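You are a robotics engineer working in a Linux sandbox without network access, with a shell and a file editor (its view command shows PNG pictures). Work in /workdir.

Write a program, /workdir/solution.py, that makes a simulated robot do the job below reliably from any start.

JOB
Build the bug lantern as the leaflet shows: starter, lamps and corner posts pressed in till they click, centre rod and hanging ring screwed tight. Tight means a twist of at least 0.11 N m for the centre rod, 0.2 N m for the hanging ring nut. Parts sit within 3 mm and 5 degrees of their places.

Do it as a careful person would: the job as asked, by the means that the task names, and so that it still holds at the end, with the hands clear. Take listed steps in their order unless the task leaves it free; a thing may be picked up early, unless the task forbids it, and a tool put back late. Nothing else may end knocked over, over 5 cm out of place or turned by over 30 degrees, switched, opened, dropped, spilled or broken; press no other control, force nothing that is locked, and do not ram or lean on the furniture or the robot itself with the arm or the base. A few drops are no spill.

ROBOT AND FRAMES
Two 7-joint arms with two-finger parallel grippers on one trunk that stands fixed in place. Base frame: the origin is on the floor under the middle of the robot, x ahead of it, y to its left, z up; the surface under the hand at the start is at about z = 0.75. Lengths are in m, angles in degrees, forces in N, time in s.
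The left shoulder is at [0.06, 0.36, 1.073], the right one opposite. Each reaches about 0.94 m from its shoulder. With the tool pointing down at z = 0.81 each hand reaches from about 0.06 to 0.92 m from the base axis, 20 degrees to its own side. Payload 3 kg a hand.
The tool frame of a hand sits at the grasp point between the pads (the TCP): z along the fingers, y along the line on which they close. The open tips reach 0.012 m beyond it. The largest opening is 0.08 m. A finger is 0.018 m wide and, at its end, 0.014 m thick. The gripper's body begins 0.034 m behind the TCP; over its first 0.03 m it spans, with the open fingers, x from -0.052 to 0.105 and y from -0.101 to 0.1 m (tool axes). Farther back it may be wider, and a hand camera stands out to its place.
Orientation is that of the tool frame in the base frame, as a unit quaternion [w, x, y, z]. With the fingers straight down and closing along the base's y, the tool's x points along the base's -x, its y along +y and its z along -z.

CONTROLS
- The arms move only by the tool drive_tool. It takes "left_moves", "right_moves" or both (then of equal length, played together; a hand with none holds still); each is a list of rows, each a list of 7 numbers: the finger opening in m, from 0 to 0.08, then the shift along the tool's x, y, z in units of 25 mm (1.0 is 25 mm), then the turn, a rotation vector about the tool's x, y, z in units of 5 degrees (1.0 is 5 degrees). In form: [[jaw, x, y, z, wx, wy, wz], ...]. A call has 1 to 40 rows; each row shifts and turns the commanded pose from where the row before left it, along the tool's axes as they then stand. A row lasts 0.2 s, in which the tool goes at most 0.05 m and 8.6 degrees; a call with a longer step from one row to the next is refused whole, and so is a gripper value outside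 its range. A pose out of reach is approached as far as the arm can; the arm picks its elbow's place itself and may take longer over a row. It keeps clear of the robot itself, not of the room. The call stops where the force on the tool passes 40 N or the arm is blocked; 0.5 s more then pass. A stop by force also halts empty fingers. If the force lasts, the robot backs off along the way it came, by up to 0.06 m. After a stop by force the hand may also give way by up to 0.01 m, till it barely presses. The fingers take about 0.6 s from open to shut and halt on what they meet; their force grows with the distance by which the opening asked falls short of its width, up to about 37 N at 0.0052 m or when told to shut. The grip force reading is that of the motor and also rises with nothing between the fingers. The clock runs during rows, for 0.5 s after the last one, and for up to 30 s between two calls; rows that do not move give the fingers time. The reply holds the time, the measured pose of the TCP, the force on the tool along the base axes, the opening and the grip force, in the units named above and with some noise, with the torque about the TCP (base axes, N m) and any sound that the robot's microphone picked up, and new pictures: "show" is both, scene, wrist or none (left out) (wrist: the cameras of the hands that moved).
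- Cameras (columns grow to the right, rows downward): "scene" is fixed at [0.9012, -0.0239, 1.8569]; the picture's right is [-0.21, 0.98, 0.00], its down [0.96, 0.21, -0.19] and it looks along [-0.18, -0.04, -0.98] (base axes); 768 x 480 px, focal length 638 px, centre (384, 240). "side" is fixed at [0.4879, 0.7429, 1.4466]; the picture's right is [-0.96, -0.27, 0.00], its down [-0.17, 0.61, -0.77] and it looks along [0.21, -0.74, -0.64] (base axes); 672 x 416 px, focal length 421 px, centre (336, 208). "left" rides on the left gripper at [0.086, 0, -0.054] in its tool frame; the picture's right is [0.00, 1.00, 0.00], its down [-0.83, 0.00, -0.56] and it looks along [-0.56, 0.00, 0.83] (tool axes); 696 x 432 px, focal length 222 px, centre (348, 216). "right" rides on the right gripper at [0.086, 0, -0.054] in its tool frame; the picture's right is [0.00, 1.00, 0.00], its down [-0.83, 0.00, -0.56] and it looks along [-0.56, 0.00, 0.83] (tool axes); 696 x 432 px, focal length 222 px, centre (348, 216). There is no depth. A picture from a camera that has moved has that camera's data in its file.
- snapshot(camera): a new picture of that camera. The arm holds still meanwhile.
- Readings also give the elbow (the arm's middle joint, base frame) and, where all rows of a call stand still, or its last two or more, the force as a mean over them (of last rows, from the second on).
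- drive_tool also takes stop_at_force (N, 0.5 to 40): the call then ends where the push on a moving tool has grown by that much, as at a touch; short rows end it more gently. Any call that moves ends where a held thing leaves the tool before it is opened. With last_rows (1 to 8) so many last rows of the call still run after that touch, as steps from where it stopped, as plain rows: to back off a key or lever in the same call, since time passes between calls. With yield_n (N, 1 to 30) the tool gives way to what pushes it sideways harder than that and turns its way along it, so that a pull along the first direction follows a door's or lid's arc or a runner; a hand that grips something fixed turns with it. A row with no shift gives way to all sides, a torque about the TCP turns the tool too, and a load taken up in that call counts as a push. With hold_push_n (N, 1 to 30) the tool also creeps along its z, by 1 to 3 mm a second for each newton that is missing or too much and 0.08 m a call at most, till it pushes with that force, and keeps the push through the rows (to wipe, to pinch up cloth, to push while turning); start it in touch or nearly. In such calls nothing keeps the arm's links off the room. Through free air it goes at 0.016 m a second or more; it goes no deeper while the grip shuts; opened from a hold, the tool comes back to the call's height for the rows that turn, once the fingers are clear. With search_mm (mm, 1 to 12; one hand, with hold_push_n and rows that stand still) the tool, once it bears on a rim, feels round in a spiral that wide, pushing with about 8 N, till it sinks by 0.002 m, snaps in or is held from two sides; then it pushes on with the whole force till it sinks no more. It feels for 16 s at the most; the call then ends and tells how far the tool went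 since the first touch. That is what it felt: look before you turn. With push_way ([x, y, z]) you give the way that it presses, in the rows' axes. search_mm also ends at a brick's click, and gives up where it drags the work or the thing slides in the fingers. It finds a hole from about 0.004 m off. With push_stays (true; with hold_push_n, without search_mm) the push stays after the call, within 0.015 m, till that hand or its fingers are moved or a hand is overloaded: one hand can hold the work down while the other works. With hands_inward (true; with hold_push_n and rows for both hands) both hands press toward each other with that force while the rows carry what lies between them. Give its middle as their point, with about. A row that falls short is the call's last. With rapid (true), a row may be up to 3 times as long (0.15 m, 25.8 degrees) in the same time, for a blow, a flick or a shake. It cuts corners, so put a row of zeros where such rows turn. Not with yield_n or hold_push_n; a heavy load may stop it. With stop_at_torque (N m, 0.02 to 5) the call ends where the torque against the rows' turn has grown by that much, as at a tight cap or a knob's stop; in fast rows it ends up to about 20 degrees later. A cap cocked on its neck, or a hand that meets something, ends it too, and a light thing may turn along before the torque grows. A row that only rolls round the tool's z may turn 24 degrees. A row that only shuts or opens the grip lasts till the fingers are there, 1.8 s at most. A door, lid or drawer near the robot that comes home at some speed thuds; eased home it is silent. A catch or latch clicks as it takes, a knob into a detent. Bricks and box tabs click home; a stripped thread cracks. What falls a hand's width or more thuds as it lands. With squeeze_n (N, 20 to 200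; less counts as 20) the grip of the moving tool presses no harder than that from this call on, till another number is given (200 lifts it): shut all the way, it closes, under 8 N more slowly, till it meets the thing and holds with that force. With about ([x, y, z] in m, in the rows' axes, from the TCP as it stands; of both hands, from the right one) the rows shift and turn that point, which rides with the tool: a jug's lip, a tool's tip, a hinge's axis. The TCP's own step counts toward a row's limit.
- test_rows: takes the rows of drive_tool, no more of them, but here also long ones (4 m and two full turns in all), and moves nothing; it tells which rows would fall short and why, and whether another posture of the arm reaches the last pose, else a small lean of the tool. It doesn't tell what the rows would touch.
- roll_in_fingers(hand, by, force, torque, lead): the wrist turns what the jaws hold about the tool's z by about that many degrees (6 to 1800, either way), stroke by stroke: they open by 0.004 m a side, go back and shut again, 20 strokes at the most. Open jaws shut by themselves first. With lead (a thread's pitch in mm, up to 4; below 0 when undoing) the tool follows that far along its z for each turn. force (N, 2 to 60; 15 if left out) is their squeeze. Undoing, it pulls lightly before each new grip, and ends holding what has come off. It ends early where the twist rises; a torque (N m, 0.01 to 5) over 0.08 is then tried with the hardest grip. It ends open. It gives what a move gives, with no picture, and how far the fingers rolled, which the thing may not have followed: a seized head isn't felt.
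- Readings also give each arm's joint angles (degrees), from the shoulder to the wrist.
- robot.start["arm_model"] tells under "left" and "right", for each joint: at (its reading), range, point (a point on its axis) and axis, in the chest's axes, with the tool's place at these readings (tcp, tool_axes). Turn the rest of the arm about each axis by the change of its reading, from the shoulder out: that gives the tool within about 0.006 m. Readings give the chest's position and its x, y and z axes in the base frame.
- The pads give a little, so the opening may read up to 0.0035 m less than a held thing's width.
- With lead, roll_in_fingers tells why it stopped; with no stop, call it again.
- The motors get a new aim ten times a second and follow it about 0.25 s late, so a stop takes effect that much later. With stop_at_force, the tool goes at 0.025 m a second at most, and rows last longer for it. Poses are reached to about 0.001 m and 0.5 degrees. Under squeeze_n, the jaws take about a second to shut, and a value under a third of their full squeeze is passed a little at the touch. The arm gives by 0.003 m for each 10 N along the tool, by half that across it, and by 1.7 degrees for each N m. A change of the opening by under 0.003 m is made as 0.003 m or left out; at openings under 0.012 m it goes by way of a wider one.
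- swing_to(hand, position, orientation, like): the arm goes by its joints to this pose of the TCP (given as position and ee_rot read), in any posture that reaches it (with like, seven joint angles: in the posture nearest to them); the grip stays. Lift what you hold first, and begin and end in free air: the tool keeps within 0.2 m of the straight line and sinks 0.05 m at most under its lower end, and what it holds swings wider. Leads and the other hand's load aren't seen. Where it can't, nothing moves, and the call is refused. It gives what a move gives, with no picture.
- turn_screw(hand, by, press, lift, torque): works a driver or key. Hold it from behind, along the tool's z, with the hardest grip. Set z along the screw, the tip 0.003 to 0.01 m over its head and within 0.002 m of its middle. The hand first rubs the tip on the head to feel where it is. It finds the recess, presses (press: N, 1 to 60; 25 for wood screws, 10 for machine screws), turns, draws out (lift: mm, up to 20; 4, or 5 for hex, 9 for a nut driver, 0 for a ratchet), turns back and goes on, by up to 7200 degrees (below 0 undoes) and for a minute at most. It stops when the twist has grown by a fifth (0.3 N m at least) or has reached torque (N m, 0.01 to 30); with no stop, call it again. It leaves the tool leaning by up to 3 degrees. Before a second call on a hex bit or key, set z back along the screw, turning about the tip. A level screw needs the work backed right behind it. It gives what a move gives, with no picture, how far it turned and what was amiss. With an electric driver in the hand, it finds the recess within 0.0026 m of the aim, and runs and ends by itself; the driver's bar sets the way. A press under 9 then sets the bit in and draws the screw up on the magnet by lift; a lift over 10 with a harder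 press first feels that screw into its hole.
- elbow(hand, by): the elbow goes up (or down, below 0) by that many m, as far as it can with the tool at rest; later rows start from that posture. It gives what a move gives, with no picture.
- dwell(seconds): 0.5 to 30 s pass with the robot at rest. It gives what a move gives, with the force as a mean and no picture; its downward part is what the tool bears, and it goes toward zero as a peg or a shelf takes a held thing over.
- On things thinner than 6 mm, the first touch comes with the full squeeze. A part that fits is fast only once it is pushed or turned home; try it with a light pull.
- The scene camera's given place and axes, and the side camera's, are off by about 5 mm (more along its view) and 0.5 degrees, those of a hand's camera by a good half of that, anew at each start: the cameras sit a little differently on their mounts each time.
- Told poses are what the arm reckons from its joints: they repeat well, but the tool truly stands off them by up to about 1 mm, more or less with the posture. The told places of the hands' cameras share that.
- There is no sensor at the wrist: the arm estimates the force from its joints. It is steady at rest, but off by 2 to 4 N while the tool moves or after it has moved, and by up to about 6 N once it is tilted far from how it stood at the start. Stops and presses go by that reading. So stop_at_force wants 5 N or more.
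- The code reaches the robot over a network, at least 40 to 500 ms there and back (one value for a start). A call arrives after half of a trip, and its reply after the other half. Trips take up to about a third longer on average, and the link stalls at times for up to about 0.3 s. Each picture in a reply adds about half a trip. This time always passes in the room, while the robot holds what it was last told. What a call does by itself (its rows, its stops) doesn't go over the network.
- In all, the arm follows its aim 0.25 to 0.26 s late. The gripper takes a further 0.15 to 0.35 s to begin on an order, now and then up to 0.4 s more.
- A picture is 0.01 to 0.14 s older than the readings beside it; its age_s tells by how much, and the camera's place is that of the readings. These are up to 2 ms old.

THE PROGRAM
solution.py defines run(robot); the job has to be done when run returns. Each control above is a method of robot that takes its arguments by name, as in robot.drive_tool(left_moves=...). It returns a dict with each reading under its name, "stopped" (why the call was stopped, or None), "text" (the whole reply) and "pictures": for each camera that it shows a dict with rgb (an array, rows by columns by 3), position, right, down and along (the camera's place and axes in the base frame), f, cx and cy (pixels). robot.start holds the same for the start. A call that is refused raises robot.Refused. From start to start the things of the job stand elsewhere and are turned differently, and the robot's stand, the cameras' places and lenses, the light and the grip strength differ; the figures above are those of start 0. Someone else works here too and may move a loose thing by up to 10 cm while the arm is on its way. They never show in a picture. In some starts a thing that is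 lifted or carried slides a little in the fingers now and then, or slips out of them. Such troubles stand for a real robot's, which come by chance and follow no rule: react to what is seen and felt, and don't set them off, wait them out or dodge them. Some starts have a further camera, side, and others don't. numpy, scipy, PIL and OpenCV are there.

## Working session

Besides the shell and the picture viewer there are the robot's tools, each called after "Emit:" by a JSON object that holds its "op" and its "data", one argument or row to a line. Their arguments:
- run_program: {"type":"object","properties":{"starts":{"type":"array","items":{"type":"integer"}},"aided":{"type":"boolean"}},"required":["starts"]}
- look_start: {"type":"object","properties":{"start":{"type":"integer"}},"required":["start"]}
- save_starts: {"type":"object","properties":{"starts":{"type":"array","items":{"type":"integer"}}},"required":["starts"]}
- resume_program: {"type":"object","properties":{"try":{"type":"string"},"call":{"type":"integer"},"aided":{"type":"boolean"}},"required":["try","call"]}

Start 0 reads:
time_s: 0.0
left_position: [0.5924, 0.262, 1.0708]
left_ee_rot: [0.0, 0.001, 1.0, 0.0]
left_wrist_force: [0.0, 0.0, 0.0]
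left_torque: [0.0, 0.0, 0.0]
left_finger_gap: 0.0801
left_grasp_force: 0.0
left_joint angles: [8.1, -1.0, 2.3, 119.8, 0.0, 61.2, 10.3]
left_elbow: [0.136, 0.3461, 1.3901]
right_position: [0.6228, -0.2324, 1.091]
right_ee_rot: [0.0, 0.0, 1.0, 0.0]
right_wrist_force: [0.0, 0.0, 0.0]
right_torque: [0.0, 0.0, 0.0]
right_finger_gap: 0.0801
right_grasp_force: 0.0
right_joint angles: [8.1, 4.2, 4.8, 110.3, -0.4, 65.5, 13.1]
right_elbow: [0.1631, -0.3381, 1.382]
chest position: [0.0, 0.0, 1.0727]
chest axes: [[1.0, -0.0004, 0.0], [0.0004, 1.0, 0.0], [0.0, 0.0, 1.0]]
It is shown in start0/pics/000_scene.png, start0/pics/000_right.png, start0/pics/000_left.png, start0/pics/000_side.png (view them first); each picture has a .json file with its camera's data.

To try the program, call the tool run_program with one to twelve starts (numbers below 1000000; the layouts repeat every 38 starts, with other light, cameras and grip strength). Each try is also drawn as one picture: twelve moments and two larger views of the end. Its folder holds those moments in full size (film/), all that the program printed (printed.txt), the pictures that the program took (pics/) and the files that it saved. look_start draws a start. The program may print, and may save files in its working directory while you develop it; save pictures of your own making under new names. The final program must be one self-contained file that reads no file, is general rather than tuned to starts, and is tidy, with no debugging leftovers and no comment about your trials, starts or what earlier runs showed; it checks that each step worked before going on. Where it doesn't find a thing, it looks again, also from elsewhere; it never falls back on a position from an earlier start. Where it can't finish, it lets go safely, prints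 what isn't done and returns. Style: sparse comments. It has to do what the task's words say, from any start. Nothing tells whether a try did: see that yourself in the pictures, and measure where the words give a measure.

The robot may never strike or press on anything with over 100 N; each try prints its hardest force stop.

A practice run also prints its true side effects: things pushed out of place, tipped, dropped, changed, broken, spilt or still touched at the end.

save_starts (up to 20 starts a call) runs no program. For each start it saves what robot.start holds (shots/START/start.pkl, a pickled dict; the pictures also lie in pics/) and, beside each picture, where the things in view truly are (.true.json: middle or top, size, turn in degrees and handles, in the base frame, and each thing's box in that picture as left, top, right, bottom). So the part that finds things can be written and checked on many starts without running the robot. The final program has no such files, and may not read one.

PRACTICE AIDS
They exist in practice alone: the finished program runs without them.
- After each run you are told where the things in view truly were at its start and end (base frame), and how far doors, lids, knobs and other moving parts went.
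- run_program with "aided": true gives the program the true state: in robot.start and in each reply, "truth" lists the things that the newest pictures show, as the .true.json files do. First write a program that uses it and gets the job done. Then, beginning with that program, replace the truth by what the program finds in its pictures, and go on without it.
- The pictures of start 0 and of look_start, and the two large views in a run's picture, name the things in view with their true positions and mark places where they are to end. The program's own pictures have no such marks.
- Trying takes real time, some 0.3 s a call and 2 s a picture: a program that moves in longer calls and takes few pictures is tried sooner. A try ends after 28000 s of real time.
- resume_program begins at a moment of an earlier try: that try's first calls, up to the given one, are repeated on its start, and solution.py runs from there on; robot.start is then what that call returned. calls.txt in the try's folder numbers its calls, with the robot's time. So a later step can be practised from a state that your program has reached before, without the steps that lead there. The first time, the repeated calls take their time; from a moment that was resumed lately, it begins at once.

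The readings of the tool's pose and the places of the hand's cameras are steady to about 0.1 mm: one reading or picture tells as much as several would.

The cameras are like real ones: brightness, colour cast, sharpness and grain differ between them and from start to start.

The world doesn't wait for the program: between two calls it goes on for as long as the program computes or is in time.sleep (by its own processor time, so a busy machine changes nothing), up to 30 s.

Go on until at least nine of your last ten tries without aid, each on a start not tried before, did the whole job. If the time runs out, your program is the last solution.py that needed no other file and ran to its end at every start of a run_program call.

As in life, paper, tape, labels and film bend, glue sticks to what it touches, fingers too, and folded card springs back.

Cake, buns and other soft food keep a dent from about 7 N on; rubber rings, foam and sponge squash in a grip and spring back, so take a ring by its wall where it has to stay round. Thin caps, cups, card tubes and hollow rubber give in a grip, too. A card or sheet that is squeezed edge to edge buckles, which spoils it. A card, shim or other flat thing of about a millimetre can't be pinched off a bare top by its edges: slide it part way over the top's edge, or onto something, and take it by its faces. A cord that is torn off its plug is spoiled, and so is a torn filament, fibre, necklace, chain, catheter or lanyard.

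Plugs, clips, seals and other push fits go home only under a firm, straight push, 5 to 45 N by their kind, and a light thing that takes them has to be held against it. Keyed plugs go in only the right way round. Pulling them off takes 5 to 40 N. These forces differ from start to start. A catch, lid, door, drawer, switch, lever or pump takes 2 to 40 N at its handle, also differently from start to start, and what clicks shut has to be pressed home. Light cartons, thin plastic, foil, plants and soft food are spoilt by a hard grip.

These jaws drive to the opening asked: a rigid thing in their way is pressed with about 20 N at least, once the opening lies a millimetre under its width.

```bash
cd /workdir; ls -laR . | head -50; cat start0/pics/*.json | head -150; nproc; free -g; python3 -c "import numpy, scipy, cv2, PIL; print(numpy.__version__, scipy.__version__, cv2.__version__)"
```

```text
.:
total 16
drwxr-xr-x  4 agent agent 4096 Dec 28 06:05 .
drwxr-xr-x 22 root  root  4096 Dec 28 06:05 ..
drwxr-xr-x  2 agent agent 4096 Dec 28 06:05 pics
drwxr-xr-x  3 agent agent 4096 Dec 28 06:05 start0

./pics:
total 8
drwxr-xr-x 2 agent agent 4096 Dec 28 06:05 .
drwxr-xr-x 4 agent agent 4096 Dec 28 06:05 ..

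./start0:
total 12
drwxr-xr-x 3 agent agent 4096 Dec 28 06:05 .
drwxr-xr-x 4 agent agent 4096 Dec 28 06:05 ..
drwxr-xr-x 2 agent agent 4096 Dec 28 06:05 pics

./start0/pics:
total 1936
drwxr-xr-x 2 agent agent   4096 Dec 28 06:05 .
drwxr-xr-x 3 agent agent   4096 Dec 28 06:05 ..
-rw-r--r-- 1 agent agent    197 Jan  1  1970 000_left.json
-rw-r--r-- 1 agent agent 466719 Jan  1  1970 000_left.png
-rw-r--r-- 1 agent agent    196 Jan  1  1970 000_right.json
-rw-r--r-- 1 agent agent 455358 Jan  1  1970 000_right.png
-rw-r--r-- 1 agent agent    198 Jan  1  1970 000_scene.json
-rw-r--r-- 1 agent agent 567937 Jan  1  1970 000_scene.png
-rw-r--r-- 1 agent agent    198 Jan  1  1970 000_side.json
-rw-r--r-- 1 agent agent 460523 Jan  1  1970 000_side.png
{"position": [0.5059, 0.2615, 1.1252], "right": [0.0017, 1.0, -0.0003], "down": [0.8269, -0.0013, 0.5624], "along": [0.5624, -0.0012, -0.8269], "f": 222.4, "cx": 348.0, "cy": 216.0, "age_s": 0.085}{"position": [0.5376, -0.2322, 1.1448], "right": [0.0011, 1.0, -0.0007], "down": [0.827, -0.0006, 0.5623], "along": [0.5623, -0.0012, -0.827], "f": 222.4, "cx": 348.0, "cy": 216.0, "age_s": 0.093}{"position": [0.9012, -0.0239, 1.8569], "right": [-0.2113, 0.9774, 0.0], "down": [0.9599, 0.2075, -0.1882], "along": [-0.184, -0.0398, -0.9821], "f": 637.9, "cx": 384.0, "cy": 240.0, "age_s": 0.104}{"position": [0.4879, 0.7429, 1.4466], "right": [-0.9639, -0.2662, 0.0], "down": [-0.1692, 0.6127, -0.772], "along": [0.2055, -0.7441, -0.6357], "f": 420.9, "cx": 336.0, "cy": 208.0, "age_s": 0.083}2
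               total        used        free      shared  buff/cache   available
Mem:               3           0           3           0           0           3
Swap:              0           0           0
2.3.5 1.16.1 4.12.0
```

View /workdir/start0/pics/000_scene.png

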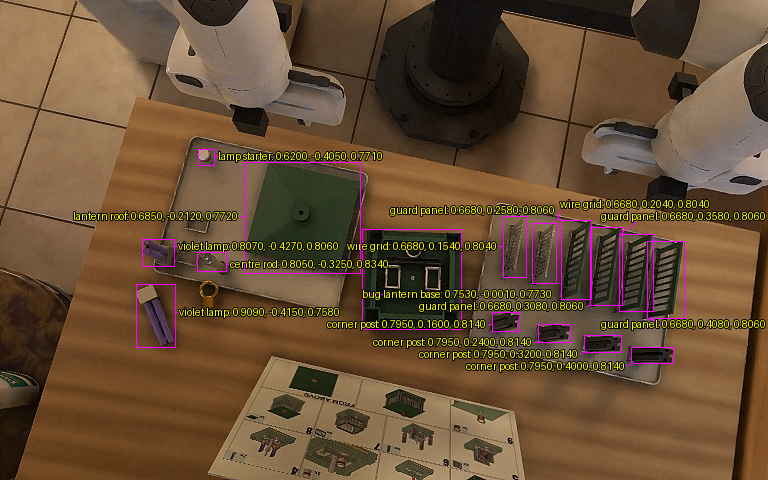

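View /workdir/start0/pics/000_right.png

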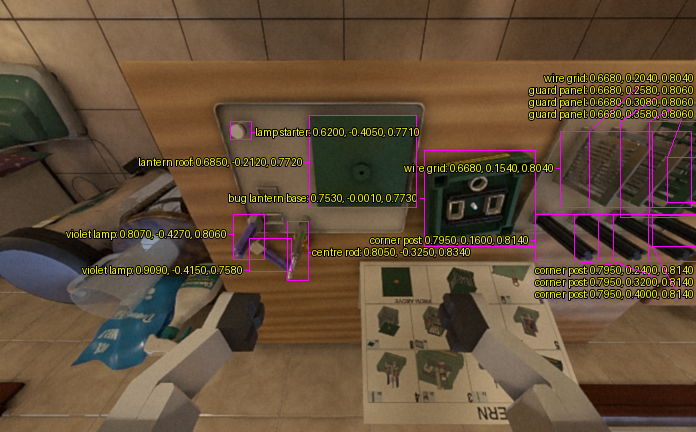

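View /workdir/start0/pics/000_left.png

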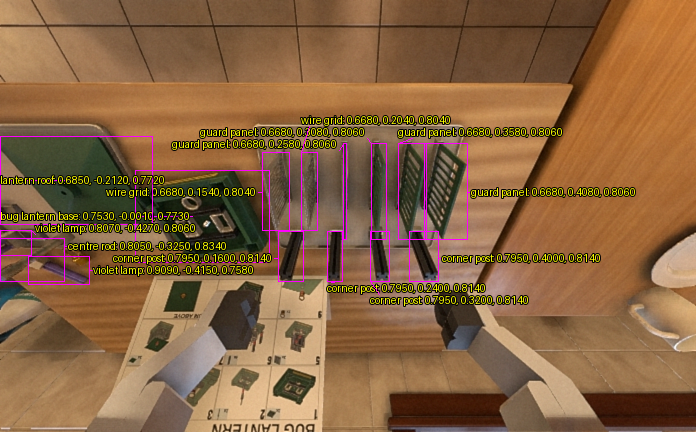

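View /workdir/start0/pics/000_side.png

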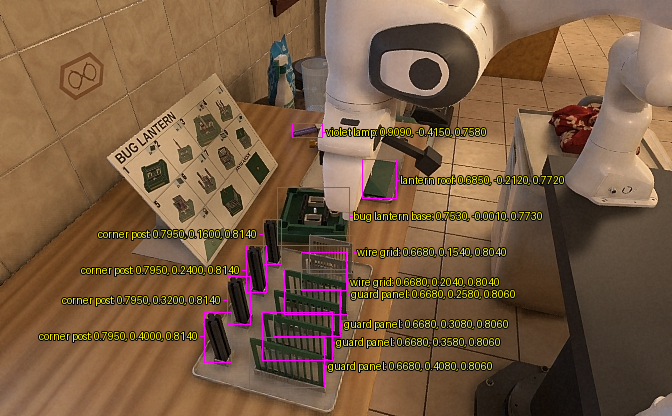

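Emit:
{"op": "save_starts", "data": {
  "starts": [0,1,2,3,4,5,6,7,8,9,10,11,12,13,14,15,16,17,18,19]
}}

```text
shots/0: start.pkl, pics/000_scene.true.json, pics/000_right.true.json, pics/000_left.true.json, pics/000_side.true.json
shots/1: start.pkl, pics/000_scene.true.json, pics/000_right.true.json, pics/000_left.true.json, pics/000_side.true.json
shots/2: start.pkl, pics/000_scene.true.json, pics/000_right.true.json, pics/000_left.true.json, pics/000_side.true.json
shots/3: start.pkl, pics/000_scene.true.json, pics/000_right.true.json, pics/000_left.true.json, pics/000_side.true.json
shots/4: start.pkl, pics/000_scene.true.json, pics/000_right.true.json, pics/000_left.true.json, pics/000_side.true.json
shots/5: start.pkl, pics/000_scene.true.json, pics/000_right.true.json, pics/000_left.true.json, pics/000_side.true.json
shots/6: start.pkl, pics/000_scene.true.json, pics/000_right.true.json, pics/000_left.true.json, pics/000_side.true.json
shots/7: start.pkl, pics/000_scene.true.json, pics/000_right.true.json, pics/000_left.true.json, pics/000_side.true.json
shots/8: start.pkl, pics/000_scene.true.json, pics/000_right.true.json, pics/000_left.true.json, pics/000_side.true.json
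shots/9: start.pkl, pics/000_scene.true.json, pics/000_right.true.json, pics/000_left.true.json, pics/000_side.true.json
shots/10: start.pkl, pics/000_scene.true.json, pics/000_right.true.json, pics/000_left.true.json, pics/000_side.true.json
shots/11: start.pkl, pics/000_scene.true.json, pics/000_right.true.json, pics/000_left.true.json, pics/000_side.true.json
shots/12: start.pkl, pics/000_scene.true.json, pics/000_right.true.json, pics/000_left.true.json, pics/000_side.true.json
shots/13: start.pkl, pics/000_scene.true.json, pics/000_right.true.json, pics/000_left.true.json, pics/000_side.true.json
shots/14: start.pkl, pics/000_scene.true.json, pics/000_right.true.json, pics/000_left.true.json, pics/000_side.true.json
shots/15: start.pkl, pics/000_scene.true.json, pics/000_right.true.json, pics/000_left.true.json, pics/000_side.true.json
shots/16: start.pkl, pics/000_scene.true.json, pics/000_right.true.json, pics/000_left.true.json, pics/000_side.true.json
shots/17: start.pkl, pics/000_scene.true.json, pics/000_right.true.json, pics/000_left.true.json, pics/000_side.true.json
shots/18: start.pkl, pics/000_scene.true.json, pics/000_right.true.json, pics/000_left.true.json, pics/000_side.true.json
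shots/19: start.pkl, pics/000_scene.true.json, pics/000_right.true.json, pics/000_left.true.json, pics/000_side.true.json
```

Emit:
{"op": "save_starts", "data": {
  "starts": [20,21,22,23,24,25,26,27,28,29,30,31,32,33,34,35,36,37,38,39]
}}

```text
shots/20: start.pkl, pics/000_scene.true.json, pics/000_right.true.json, pics/000_left.true.json, pics/000_side.true.json
shots/21: start.pkl, pics/000_scene.true.json, pics/000_right.true.json, pics/000_left.true.json, pics/000_side.true.json
shots/22: start.pkl, pics/000_scene.true.json, pics/000_right.true.json, pics/000_left.true.json, pics/000_side.true.json
shots/23: start.pkl, pics/000_scene.true.json, pics/000_right.true.json, pics/000_left.true.json, pics/000_side.true.json
shots/24: start.pkl, pics/000_scene.true.json, pics/000_right.true.json, pics/000_left.true.json, pics/000_side.true.json
shots/25: start.pkl, pics/000_scene.true.json, pics/000_right.true.json, pics/000_left.true.json, pics/000_side.true.json
shots/26: start.pkl, pics/000_scene.true.json, pics/000_right.true.json, pics/000_left.true.json, pics/000_side.true.json
shots/27: start.pkl, pics/000_scene.true.json, pics/000_right.true.json, pics/000_left.true.json, pics/000_side.true.json
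shots/28: start.pkl, pics/000_scene.true.json, pics/000_right.true.json, pics/000_left.true.json, pics/000_side.true.json
shots/29: start.pkl, pics/000_scene.true.json, pics/000_right.true.json, pics/000_left.true.json, pics/000_side.true.json
shots/30: start.pkl, pics/000_scene.true.json, pics/000_right.true.json, pics/000_left.true.json, pics/000_side.true.json
shots/31: start.pkl, pics/000_scene.true.json, pics/000_right.true.json, pics/000_left.true.json, pics/000_side.true.json
shots/32: start.pkl, pics/000_scene.true.json, pics/000_right.true.json, pics/000_left.true.json, pics/000_side.true.json
shots/33: start.pkl, pics/000_scene.true.json, pics/000_right.true.json, pics/000_left.true.json, pics/000_side.true.json
shots/34: start.pkl, pics/000_scene.true.json, pics/000_right.true.json, pics/000_left.true.json, pics/000_side.true.json
shots/35: start.pkl, pics/000_scene.true.json, pics/000_right.true.json, pics/000_left.true.json, pics/000_side.true.json
shots/36: start.pkl, pics/000_scene.true.json, pics/000_right.true.json, pics/000_left.true.json, pics/000_side.true.json
shots/37: start.pkl, pics/000_scene.true.json, pics/000_right.true.json, pics/000_left.true.json, pics/000_side.true.json
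shots/38: start.pkl, pics/000_scene.true.json, pics/000_right.true.json, pics/000_left.true.json, pics/000_side.true.json
shots/39: start.pkl, pics/000_scene.true.json, pics/000_right.true.json, pics/000_left.true.json, pics/000_side.true.json
```

```bash
cd /workdir; ls -R shots/0; cat shots/0/pics/000_scene.true.json; echo; python3 -c "
import pickle
d=pickle.load(open('shots/0/start.pkl','rb'))
for k,v in d.items():
    if k=='pictures':
        for c,p in v.items(): print(c,{a:(b if a!='rgb' else b.shape) for a,b in p.items()})
    else: print(k,repr(v))
"; df -h /workdir
```

```text
shots/0:
pics
start.pkl

shots/0/pics:
000_left.json
000_left.png
000_left.true.json
000_right.json
000_right.png
000_right.true.json
000_scene.json
000_scene.png
000_scene.true.json
000_side.json
000_side.png
000_side.true.json
{"time_s": 0.0, "things": [{"name": "bug lantern base", "centre": [0.753, -0.001, 0.773], "size": [0.164, 0.164, 0.046], "yaw": -80.0, "tilt": 0, "foot_top_z": [0.75, 0.796], "box": [362, 229, 461, 329]}, {"name": "guard panel", "centre": [0.668, 0.408, 0.806], "size": [0.12, 0.003, 0.104], "yaw": 0.0, "tilt": 0, "foot_top_z": [0.754, 0.858], "box": [647, 241, 684, 318]}, {"name": "guard panel", "centre": [0.668, 0.358, 0.806], "size": [0.12, 0.003, 0.104], "yaw": 0.0, "tilt": 0, "foot_top_z": [0.754, 0.858], "box": [619, 234, 653, 311]}, {"name": "guard panel", "centre": [0.668, 0.308, 0.806], "size": [0.12, 0.003, 0.104], "yaw": 0.0, "tilt": 0, "foot_top_z": [0.754, 0.858], "box": [590, 227, 622, 305]}, {"name": "guard panel", "centre": [0.668, 0.258, 0.806], "size": [0.12, 0.003, 0.104], "yaw": 0.0, "tilt": 0, "foot_top_z": [0.754, 0.858], "box": [561, 220, 591, 299]}, {"name": "wire grid", "centre": [0.668, 0.204, 0.804], "size": [0.09, 0.003, 0.1], "yaw":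 0.0, "tilt": 0, "foot_top_z": [0.754, 0.854], "box": [532, 223, 556, 283]}, {"name": "wire grid", "centre": [0.668, 0.154, 0.804], "size": [0.09, 0.003, 0.1], "yaw": 0.0, "tilt": 0, "foot_top_z": [0.754, 0.854], "box": [503, 216, 526, 277]}, {"name": "lantern roof", "centre": [0.685, -0.212, 0.772], "size": [0.168, 0.168, 0.036], "yaw": 0.0, "tilt": 0, "foot_top_z": [0.754, 0.79], "box": [244, 162, 360, 273]}, {"name": "corner post", "centre": [0.795, 0.16, 0.814], "size": [0.02, 0.02, 0.12], "yaw": 0.0, "tilt": 0, "foot_top_z": [0.754, 0.874], "box": [492, 312, 519, 331]}, {"name": "corner post", "centre": [0.795, 0.24, 0.814], "size": [0.02, 0.02, 0.12], "yaw": 0.0, "tilt": 0, "foot_top_z": [0.754, 0.874], "box": [538, 324, 570, 342]}, {"name": "corner post", "centre": [0.795, 0.32, 0.814], "size": [0.02, 0.02, 0.12], "yaw": 0.0, "tilt": 0, "foot_top_z": [0.754, 0.874], "box": [584, 335, 621, 352]}, {"name": "corner post", "centre": [0.795, 0.4, 0.814], "size": [0.02, 0.02, 0.12], "yaw": 0.0, "tilt": 0, "foot_top_z": [0.754, 0.874], "box": [631, 347, 673, 363]}, {"name": "violet lamp", "centre": [0.909, -0.415, 0.758], "size": [0.018, 0.032, 0.105], "yaw": 38.0, "tilt": 92, "foot_top_z": [0.747, 0.769], "box": [136, 284, 175, 347]}, {"name": "violet lamp", "centre": [0.807, -0.427, 0.806], "size": [0.018, 0.032, 0.105], "yaw": -85.0, "tilt": 0, "foot_top_z": [0.754, 0.859], "box": [142, 239, 174, 266]}, {"name": "lamp starter", "centre": [0.62, -0.405, 0.771], "size": [0.021, 0.021, 0.034], "yaw": 0.0, "tilt": 0, "foot_top_z": [0.754, 0.788], "box": [198, 149, 214, 165]}, {"name": "centre rod", "centre": [0.805, -0.325, 0.834], "size": [0.018, 0.018, 0.16], "yaw": 0.0, "tilt": 0, "foot_top_z": [0.754, 0.914], "box": [197, 252, 226, 271]}]}
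stopped None
text 'time_s: 0.0\nleft_position: [0.5924, 0.262, 1.0708]\nleft_ee_rot: [0.0, 0.001, 1.0, 0.0]\nleft_wrist_force: [0.0, 0.0, 0.0]\nleft_torque: [0.0, 0.0, 0.0]\nleft_finger_gap: 0.0801\nleft_grasp_force: 0.0\nleft_joint angles: [8.1, -1.0, 2.3, 119.8, 0.0, 61.2, 10.3]\nleft_elbow: [0.136, 0.3461, 1.3901]\nright_position: [0.6228, -0.2324, 1.091]\nright_ee_rot: [0.0, 0.0, 1.0, 0.0]\nright_wrist_force: [0.0, 0.0, 0.0]\nright_torque: [0.0, 0.0, 0.0]\nright_finger_gap: 0.0801\nright_grasp_force: 0.0\nright_joint angles: [8.1, 4.2, 4.8, 110.3, -0.4, 65.5, 13.1]\nright_elbow: [0.1631, -0.3381, 1.382]\nchest position: [0.0, 0.0, 1.0727]\nchest axes: [[1.0, -0.0004, 0.0], [0.0004, 1.0, 0.0], [0.0, 0.0, 1.0]]'
time_s 0.0
left_position [0.5924, 0.262, 1.0708]
left_ee_rot [0.0, 0.001, 1.0, 0.0]
left_wrist_force [0.0, 0.0, 0.0]
left_torque [0.0, 0.0, 0.0]
left_finger_gap 0.0801
left_grasp_force 0.0
left_joint angles [8.1, -1.0, 2.3, 119.8, 0.0, 61.2, 10.3]
left_elbow [0.136, 0.3461, 1.3901]
right_position [0.6228, -0.2324, 1.091]
right_ee_rot [0.0, 0.0, 1.0, 0.0]
right_wrist_force [0.0, 0.0, 0.0]
right_torque [0.0, 0.0, 0.0]
right_finger_gap 0.0801
right_grasp_force 0.0
right_joint angles [8.1, 4.2, 4.8, 110.3, -0.4, 65.5, 13.1]
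right_elbow [0.1631, -0.3381, 1.382]
chest position [0.0, 0.0, 1.0727]
chest axes [[1.0, -0.0004, 0.0], [0.0004, 1.0, 0.0], [0.0, 0.0, 1.0]]
scene {'position': array([ 0.9012, -0.0239,  1.8569]), 'right': array([-0.2113,  0.9774,  0.    ]), 'down': array([ 0.9599,  0.2075, -0.1882]), 'along': array([-0.184 , -0.0398, -0.9821]), 'f': 637.9, 'cx': 384.0, 'cy': 240.0, 'age_s': 0.104, 'rgb': (480, 768, 3)}
right {'position': array([ 0.5376, -0.2322,  1.1448]), 'right': array([ 1.1e-03,  1.0e+00, -7.0e-04]), 'down': array([ 8.270e-01, -6.000e-04,  5.623e-01]), 'along': array([ 0.5623, -0.0012, -0.827 ]), 'f': 222.4, 'cx': 348.0, 'cy': 216.0, 'age_s': 0.093, 'rgb': (432, 696, 3)}
left {'position': array([0.5059, 0.2615, 1.1252]), 'right': array([ 1.7e-03,  1.0e+00, -3.0e-04]), 'down': array([ 0.8269, -0.0013,  0.5624]), 'along': array([ 0.5624, -0.0012, -0.8269]), 'f': 222.4, 'cx': 348.0, 'cy': 216.0, 'age_s': 0.085, 'rgb': (432, 696, 3)}
side {'position': array([0.4879, 0.7429, 1.4466]), 'right': array([-0.9639, -0.2662,  0.    ]), 'down': array([-0.1692,  0.6127, -0.772 ]), 'along': array([ 0.2055, -0.7441, -0.6357]), 'f': 420.9, 'cx': 336.0, 'cy': 208.0, 'age_s': 0.083, 'rgb': (416, 672, 3)}
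arm_model {'left': {'at': [8.09, -1.0, 2.31, 119.8, 0.04, 61.17, 10.33], 'range': [[-164.0, 164.0], [-99.0, 99.0], [-164.0, 164.0], [6.0, 174.0], [-164.0, 164.0], [-33.0, 179.0], [-209.0, 119.0]], 'point': [[0.06, 0.36, 0.0], [0.06, 0.36, 0.0], [0.0545, 0.3608, 0.316], [0.1357, 0.3459, 0.3174], [0.5057, 0.2781, 0.2047], [0.5057, 0.2781, 0.2047], [0.5924, 0.2622, 0.0977]], 'axis': [[0.0, 0.0, -1.0], [0.1407, 0.9901, 0.0], [0.0173, -0.0025, -0.9998], [0.1804, 0.9836, 0.0007], [-0.862, 0.1578, 0.4818], [0.1801, 0.9837, 0.0001], [-0.0005, 0.0, 1.0]], 'slides': [False, False, False, False, False, False, False], 'tcp': [0.5924, 0.2622, -0.0023], 'tool_axes': [[-1.0, 0.0008, -0.0005], [0.0008, 1.0, 0.0], [0.0005, 0.0, -1.0]]}, 'right': {'at': [8.13, 4.21, 4.79, 110.3, -0.38, 65.49, 13.07], 'range': [[-164.0, 164.0], [-99.0, 99.0], [-164.0, 164.0], [6.0, 174.0], [-164.0, 164.0], [-33.0, 179.0], [-209.0, 119.0]], 'point': [[0.06, -0.36, 0.0], [0.06, -0.36, 0.0], [0.083, -0.3567, 0.3151], [0.1632, -0.3383, 0.3091], [0.537, -0.2521, 0.225], [0.537, -0.2521, 0.225], [0.6227, -0.2322, 0.118]], 'axis': [[0.0, 0.0, 1.0], [-0.1414, 0.99, 0.0], [0.0727, 0.0104, 0.9973], [-0.2233, 0.9747, 0.0061], [0.8864, 0.2057, -0.4146], [-0.226, 0.9741, 0.0001], [0.0002, 0.0001, -1.0]], 'slides': [False, False, False, False, False, False, False], 'tcp': [0.6228, -0.2322, 0.018], 'tool_axes': [[-1.0, 0.0001, -0.0002], [0.0001, 1.0, 0.0001], [0.0002, 0.0001, -1.0]]}}
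Filesystem      Size  Used Avail Use% Mounted on
/dev/vda        252G  1.6G   80G   2% /
```

```bash
cd /workdir; mkdir -p tmp; cat > tmp/mont.py <<'E'
import pickle,numpy as np,cv2,sys
for g in range(0,40,12):
    ims=[]
    for s in range(g,min(g+12,40)):
        d=pickle.load(open(f'shots/{s}/start.pkl','rb'))
        im=d['pictures']['scene']['rgb'][:,:,::-1].copy()
        im=cv2.resize(im,(640,400),interpolation=cv2.INTER_AREA)
        cv2.putText(im,str(s),(5,25),0,0.9,(0,255,255),2)
        ims.append(im)
    while len(ims)<12: ims.append(np.zeros_like(ims[0]))
    cv2.imwrite(f'tmp/m{g}.jpg',np.vstack([np.hstack(ims[i:i+3]) for i in range(0,12,3)]))
E
python3 tmp/mont.py
python3 - <<'E'
import json,glob,pickle
for s in range(40):
    T={}
    seen=[]
    for f in glob.glob(f'/workdir/shots/{s}/pics/*.true.json'):
        for t in json.load(open(f))['things']:
            k=(t['name'],tuple(t['centre']))
            if k not in seen:
                seen.append(k);T.setdefault(t['name'],[]).append(t)
    print(s, {k:len(v) for k,v in T.items()})
    if s<6:
        for k,v in T.items():
            for t in v: print('    ',k,t['centre'],t['size'],t['yaw'],t['tilt'])
E
```

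```text
0 {'bug lantern base': 1, 'guard panel': 4, 'wire grid': 2, 'lantern roof': 1, 'corner post': 4, 'violet lamp': 2, 'lamp starter': 1, 'centre rod': 1}
     bug lantern base [0.753, -0.001, 0.773] [0.164, 0.164, 0.046] -80.0 0
     guard panel [0.668, 0.408, 0.806] [0.12, 0.003, 0.104] 0.0 0
     guard panel [0.668, 0.358, 0.806] [0.12, 0.003, 0.104] 0.0 0
     guard panel [0.668, 0.308, 0.806] [0.12, 0.003, 0.104] 0.0 0
     guard panel [0.668, 0.258, 0.806] [0.12, 0.003, 0.104] 0.0 0
     wire grid [0.668, 0.204, 0.804] [0.09, 0.003, 0.1] 0.0 0
     wire grid [0.668, 0.154, 0.804] [0.09, 0.003, 0.1] 0.0 0
     lantern roof [0.685, -0.212, 0.772] [0.168, 0.168, 0.036] 0.0 0
     corner post [0.795, 0.16, 0.814] [0.02, 0.02, 0.12] 0.0 0
     corner post [0.795, 0.24, 0.814] [0.02, 0.02, 0.12] 0.0 0
     corner post [0.795, 0.32, 0.814] [0.02, 0.02, 0.12] 0.0 0
     corner post [0.795, 0.4, 0.814] [0.02, 0.02, 0.12] 0.0 0
     violet lamp [0.909, -0.415, 0.758] [0.018, 0.032, 0.105] 38.0 92
     violet lamp [0.807, -0.427, 0.806] [0.018, 0.032, 0.105] -85.0 0
     lamp starter [0.62, -0.405, 0.771] [0.021, 0.021, 0.034] 0.0 0
     centre rod [0.805, -0.325, 0.834] [0.018, 0.018, 0.16] 0.0 0
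1 {'bug lantern base': 1, 'guard panel': 4, 'wire grid': 2, 'lantern roof': 1, 'corner post': 4, 'violet lamp': 2, 'lamp starter': 1, 'centre rod': 1}
     bug lantern base [0.716, 0.095, 0.773] [0.164, 0.164, 0.046] -92.0 0
     guard panel [0.668, 0.508, 0.806] [0.12, 0.003, 0.104] 0.0 0
     guard panel [0.668, 0.458, 0.806] [0.12, 0.003, 0.104] 0.0 0
     guard panel [0.668, 0.408, 0.806] [0.12, 0.003, 0.104] 0.0 0
     guard panel [0.668, 0.358, 0.806] [0.12, 0.003, 0.104] 0.0 0
     wire grid [0.668, 0.304, 0.804] [0.09, 0.003, 0.1] 0.0 0
     wire grid [0.668, 0.254, 0.804] [0.09, 0.003, 0.1] 0.0 0
     lantern roof [0.657, -0.124, 0.772] [0.168, 0.168, 0.036] 90.0 0
     corner post [0.795, 0.26, 0.814] [0.02, 0.02, 0.12] 0.0 0
     corner post [0.795, 0.34, 0.814] [0.02, 0.02, 0.12] 0.0 0
     corner post [0.795, 0.42, 0.814] [0.02, 0.02, 0.12] 0.0 0
     corner post [0.795, 0.5, 0.814] [0.02, 0.02, 0.12] 0.0 0
     violet lamp [0.89, -0.207, 0.758] [0.018, 0.032, 0.105] 97.0 92
     violet lamp [0.756, -0.387, 0.758] [0.018, 0.032, 0.105] -175.0 92
     lamp starter [0.61, -0.302, 0.771] [0.021, 0.021, 0.034] 0.0 0
     centre rod [0.795, -0.223, 0.834] [0.018, 0.018, 0.16] 0.0 0
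2 {'bug lantern base': 1, 'guard panel': 4, 'wire grid': 2, 'lantern roof': 1, 'corner post': 4, 'violet lamp': 2, 'lamp starter': 1, 'centre rod': 1}
     bug lantern base [0.732, 0.065, 0.773] [0.164, 0.164, 0.046] -91.0 0
     guard panel [0.668, 0.458, 0.806] [0.12, 0.003, 0.104] 0.0 0
     guard panel [0.668, 0.408, 0.806] [0.12, 0.003, 0.104] 0.0 0
     guard panel [0.668, 0.358, 0.806] [0.12, 0.003, 0.104] 0.0 0
     guard panel [0.668, 0.308, 0.806] [0.12, 0.003, 0.104] 0.0 0
     wire grid [0.668, 0.254, 0.804] [0.09, 0.003, 0.1] 0.0 0
     wire grid [0.668, 0.204, 0.804] [0.09, 0.003, 0.1] 0.0 0
     lantern roof [0.678, -0.172, 0.772] [0.168, 0.168, 0.036] 0.0 0
     corner post [0.795, 0.21, 0.814] [0.02, 0.02, 0.12] 0.0 0
     corner post [0.795, 0.29, 0.814] [0.02, 0.02, 0.12] 0.0 0
     corner post [0.795, 0.37, 0.814] [0.02, 0.02, 0.12] 0.0 0
     corner post [0.795, 0.45, 0.814] [0.02, 0.02, 0.12] 0.0 0
     violet lamp [0.902, -0.394, 0.758] [0.018, 0.032, 0.105] 48.0 92
     violet lamp [0.916, -0.192, 0.758] [0.018, 0.032, 0.105] 70.0 92
     lamp starter [0.612, -0.365, 0.771] [0.021, 0.021, 0.034] 0.0 0
     centre rod [0.797, -0.286, 0.834] [0.018, 0.018, 0.16] 0.0 0
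3 {'bug lantern base': 1, 'guard panel': 4, 'wire grid': 2, 'lantern roof': 1, 'corner post': 4, 'violet lamp': 2, 'lamp starter': 1, 'centre rod': 1}
     bug lantern base [0.693, 0.056, 0.773] [0.164, 0.164, 0.046] -91.0 0
     guard panel [0.668, 0.458, 0.806] [0.12, 0.003, 0.104] 0.0 0
     guard panel [0.668, 0.408, 0.806] [0.12, 0.003, 0.104] 0.0 0
     guard panel [0.668, 0.358, 0.806] [0.12, 0.003, 0.104] 0.0 0
     guard panel [0.668, 0.308, 0.806] [0.12, 0.003, 0.104] 0.0 0
     wire grid [0.668, 0.254, 0.804] [0.09, 0.003, 0.1] 0.0 0
     wire grid [0.668, 0.204, 0.804] [0.09, 0.003, 0.1] 0.0 0
     lantern roof [0.685, -0.162, 0.772] [0.168, 0.168, 0.036] 0.0 0
     corner post [0.795, 0.21, 0.814] [0.02, 0.02, 0.12] 0.0 0
     corner post [0.795, 0.29, 0.814] [0.02, 0.02, 0.12] 0.0 0
     corner post [0.795, 0.37, 0.814] [0.02, 0.02, 0.12] 0.0 0
     corner post [0.795, 0.45, 0.814] [0.02, 0.02, 0.12] 0.0 0
     violet lamp [0.874, -0.203, 0.758] [0.018, 0.032, 0.105] -99.0 92
     violet lamp [0.879, -0.329, 0.758] [0.018, 0.032, 0.105] -112.0 92
     lamp starter [0.62, -0.355, 0.771] [0.021, 0.021, 0.034] 0.0 0
     centre rod [0.805, -0.275, 0.834] [0.018, 0.018, 0.16] 0.0 0
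4 {'bug lantern base': 1, 'guard panel': 4, 'wire grid': 2, 'lantern roof': 1, 'corner post': 4, 'violet lamp': 2, 'lamp starter': 1, 'centre rod': 1}
     bug lantern base [0.756, -0.008, 0.773] [0.164, 0.164, 0.046] -92.0 0
     guard panel [0.718, 0.408, 0.806] [0.12, 0.003, 0.104] 0.0 0
     guard panel [0.718, 0.358, 0.806] [0.12, 0.003, 0.104] 0.0 0
     guard panel [0.718, 0.308, 0.806] [0.12, 0.003, 0.104] 0.0 0
     guard panel [0.718, 0.258, 0.806] [0.12, 0.003, 0.104] 0.0 0
     wire grid [0.718, 0.204, 0.804] [0.09, 0.003, 0.1] 0.0 0
     wire grid [0.718, 0.154, 0.804] [0.09, 0.003, 0.1] 0.0 0
     lantern roof [0.735, -0.212, 0.772] [0.168, 0.168, 0.036] 0.0 0
     corner post [0.845, 0.16, 0.814] [0.02, 0.02, 0.12] 0.0 0
     corner post [0.845, 0.24, 0.814] [0.02, 0.02, 0.12] 0.0 0
     corner post [0.845, 0.32, 0.814] [0.02, 0.02, 0.12] 0.0 0
     corner post [0.845, 0.4, 0.814] [0.02, 0.02, 0.12] 0.0 0
     violet lamp [0.796, -0.487, 0.758] [0.018, 0.032, 0.105] 175.0 92
     violet lamp [0.952, -0.419, 0.758] [0.018, 0.032, 0.105] -78.0 92
     lamp starter [0.67, -0.405, 0.771] [0.021, 0.021, 0.034] 0.0 0
     centre rod [0.855, -0.325, 0.834] [0.018, 0.018, 0.16] 0.0 0
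5 {'bug lantern base': 1, 'guard panel': 4, 'wire grid': 2, 'lantern roof': 1, 'corner post': 4, 'violet lamp': 2, 'lamp starter': 1, 'centre rod': 1}
     bug lantern base [0.736, 0.157, 0.773] [0.164, 0.164, 0.046] -83.0 0
     guard panel [0.668, 0.558, 0.806] [0.12, 0.003, 0.104] 0.0 0
     guard panel [0.668, 0.508, 0.806] [0.12, 0.003, 0.104] 0.0 0
     guard panel [0.668, 0.458, 0.806] [0.12, 0.003, 0.104] 0.0 0
     guard panel [0.668, 0.408, 0.806] [0.12, 0.003, 0.104] 0.0 0
     wire grid [0.668, 0.354, 0.804] [0.09, 0.003, 0.1] 0.0 0
     wire grid [0.668, 0.304, 0.804] [0.09, 0.003, 0.1] 0.0 0
     lantern roof [0.685, -0.062, 0.772] [0.168, 0.168, 0.036] 0.0 0
     corner post [0.795, 0.31, 0.814] [0.02, 0.02, 0.12] 0.0 0
     corner post [0.795, 0.39, 0.814] [0.02, 0.02, 0.12] 0.0 0
     corner post [0.795, 0.47, 0.814] [0.02, 0.02, 0.12] 0.0 0
     corner post [0.795, 0.55, 0.814] [0.02, 0.02, 0.12] 0.0 0
     violet lamp [0.895, -0.124, 0.758] [0.018, 0.032, 0.105] -97.0 92
     violet lamp [0.878, -0.185, 0.802] [0.018, 0.032, 0.105] -117.0 0
     lamp starter [0.62, -0.255, 0.771] [0.021, 0.021, 0.034] 0.0 0
     centre rod [0.805, -0.175, 0.834] [0.018, 0.018, 0.16] 0.0 0
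6 {'bug lantern base': 1, 'guard panel': 4, 'wire grid': 2, 'lantern roof': 1, 'corner post': 4, 'violet lamp': 2, 'lamp starter': 1, 'centre rod': 1}
7 {'bug lantern base': 1, 'guard panel': 4, 'wire grid': 2, 'lantern roof': 1, 'corner post': 4, 'violet lamp': 2, 'lamp starter': 1, 'centre rod': 1}
8 {'bug lantern base': 1, 'guard panel': 4, 'wire grid': 2, 'lantern roof': 1, 'corner post': 4, 'violet lamp': 2, 'lamp starter': 1, 'centre rod': 1}
9 {'bug lantern base': 1, 'guard panel': 4, 'wire grid': 2, 'lantern roof': 1, 'corner post': 4, 'violet lamp': 2, 'lamp starter': 1, 'centre rod': 1}
10 {'bug lantern base': 1, 'guard panel': 4, 'wire grid': 2, 'lantern roof': 1, 'corner post': 4, 'violet lamp': 2, 'lamp starter': 1, 'centre rod': 1}
11 {'bug lantern base': 1, 'guard panel': 4, 'wire grid': 2, 'lantern roof': 1, 'corner post': 4, 'violet lamp': 2, 'lamp starter': 1, 'centre rod': 1}
12 {'bug lantern base': 1, 'guard panel': 4, 'wire grid': 2, 'lantern roof': 1, 'corner post': 4, 'violet lamp': 2, 'lamp starter': 1, 'centre rod': 1}
13 {'bug lantern base': 1, 'guard panel': 4, 'wire grid': 2, 'lantern roof': 1, 'corner post': 4, 'violet lamp': 2, 'lamp starter': 1, 'centre rod': 1}
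14 {'bug lantern base': 1, 'guard panel': 4, 'wire grid': 2, 'lantern roof': 1, 'corner post': 4, 'violet lamp': 2, 'lamp starter': 1, 'centre rod': 1}
15 {'bug lantern base': 1, 'guard panel': 4, 'wire grid': 2, 'lantern roof': 1, 'corner post': 4, 'violet lamp': 2, 'lamp starter': 1, 'centre rod': 1}
16 {'bug lantern base': 1, 'guard panel': 4, 'wire grid': 2, 'lantern roof': 1, 'corner post': 4, 'violet lamp': 2, 'lamp starter': 1, 'centre rod': 1}
17 {'bug lantern base': 1, 'guard panel': 4, 'wire grid': 2, 'lantern roof': 1, 'corner post': 4, 'violet lamp': 2, 'lamp starter': 1, 'centre rod': 1}
18 {'bug lantern base': 1, 'guard panel': 4, 'wire grid': 2, 'lantern roof': 1, 'corner post': 4, 'violet lamp': 2, 'lamp starter': 1, 'centre rod': 1}
19 {'bug lantern base': 1, 'guard panel': 4, 'wire grid': 2, 'lantern roof': 1, 'corner post': 4, 'violet lamp': 2, 'lamp starter': 1, 'centre rod': 1}
20 {'bug lantern base': 1, 'guard panel': 4, 'wire grid': 2, 'lantern roof': 1, 'corner post': 4, 'violet lamp': 2, 'lamp starter': 1, 'centre rod': 1}
21 {'bug lantern base': 1, 'guard panel': 4, 'wire grid': 2, 'lantern roof': 1, 'corner post': 4, 'violet lamp': 2, 'lamp starter': 1, 'centre rod': 1}
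22 {'bug lantern base': 1, 'guard panel': 4, 'wire grid': 2, 'lantern roof': 1, 'corner post': 4, 'violet lamp': 2, 'lamp starter': 1, 'centre rod': 1}
23 {'bug lantern base': 1, 'guard panel': 4, 'wire grid': 2, 'lantern roof': 1, 'corner post': 4, 'violet lamp': 2, 'lamp starter': 1, 'centre rod': 1}
24 {'bug lantern base': 1, 'guard panel': 4, 'wire grid': 2, 'lantern roof': 1, 'corner post': 4, 'violet lamp': 2, 'lamp starter': 1, 'centre rod': 1}
25 {'bug lantern base': 1, 'guard panel': 4, 'wire grid': 2, 'lantern roof': 1, 'corner post': 4, 'violet lamp': 2, 'lamp starter': 1, 'centre rod': 1}
26 {'bug lantern base': 1, 'guard panel': 4, 'wire grid': 2, 'lantern roof': 1, 'corner post': 4, 'violet lamp': 2, 'lamp starter': 1, 'centre rod': 1}
27 {'bug lantern base': 1, 'guard panel': 4, 'wire grid': 2, 'lantern roof': 1, 'corner post': 4, 'violet lamp': 2, 'lamp starter': 1, 'centre rod': 1}
28 {'bug lantern base': 1, 'guard panel': 4, 'wire grid': 2, 'lantern roof': 1, 'corner post': 4, 'violet lamp': 2, 'lamp starter': 1, 'centre rod': 1}
29 {'bug lantern base': 1, 'guard panel': 4, 'wire grid': 2, 'lantern roof': 1, 'corner post': 4, 'violet lamp': 2, 'lamp starter': 1, 'centre rod': 1}
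30 {'bug lantern base': 1, 'guard panel': 4, 'wire grid': 2, 'lantern roof': 1, 'corner post': 4, 'violet lamp': 2, 'lamp starter': 1, 'centre rod': 1}
31 {'bug lantern base': 1, 'guard panel': 4, 'wire grid': 2, 'lantern roof': 1, 'corner post': 4, 'violet lamp': 2, 'lamp starter': 1, 'centre rod': 1}
32 {'bug lantern base': 1, 'guard panel': 4, 'wire grid': 2, 'lantern roof': 1, 'corner post': 4, 'violet lamp': 2, 'lamp starter': 1, 'centre rod': 1}
33 {'bug lantern base': 1, 'guard panel': 4, 'wire grid': 2, 'lantern roof': 1, 'corner post': 4, 'violet lamp': 2, 'lamp starter': 1, 'centre rod': 1}
34 {'bug lantern base': 1, 'guard panel': 4, 'wire grid': 2, 'lantern roof': 1, 'corner post': 4, 'violet lamp': 2, 'lamp starter': 1, 'centre rod': 1}
35 {'bug lantern base': 1, 'guard panel': 4, 'wire grid': 2, 'lantern roof': 1, 'corner post': 4, 'violet lamp': 2, 'lamp starter': 1, 'centre rod': 1}
36 {'bug lantern base': 1, 'guard panel': 4, 'wire grid': 2, 'lantern roof': 1, 'corner post': 4, 'violet lamp': 2, 'lamp starter': 1, 'centre rod': 1}
37 {'bug lantern base': 1, 'guard panel': 4, 'wire grid': 2, 'lantern roof': 1, 'corner post': 4, 'violet lamp': 2, 'lamp starter': 1, 'centre rod': 1}
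38 {'bug lantern base': 1, 'guard panel': 4, 'wire grid': 2, 'lantern roof': 1, 'corner post': 4, 'violet lamp': 2, 'lamp starter': 1, 'centre rod': 1}
39 {'bug lantern base': 1, 'guard panel': 4, 'wire grid': 2, 'lantern roof': 1, 'corner post': 4, 'violet lamp': 2, 'lamp starter': 1, 'centre rod': 1}
```

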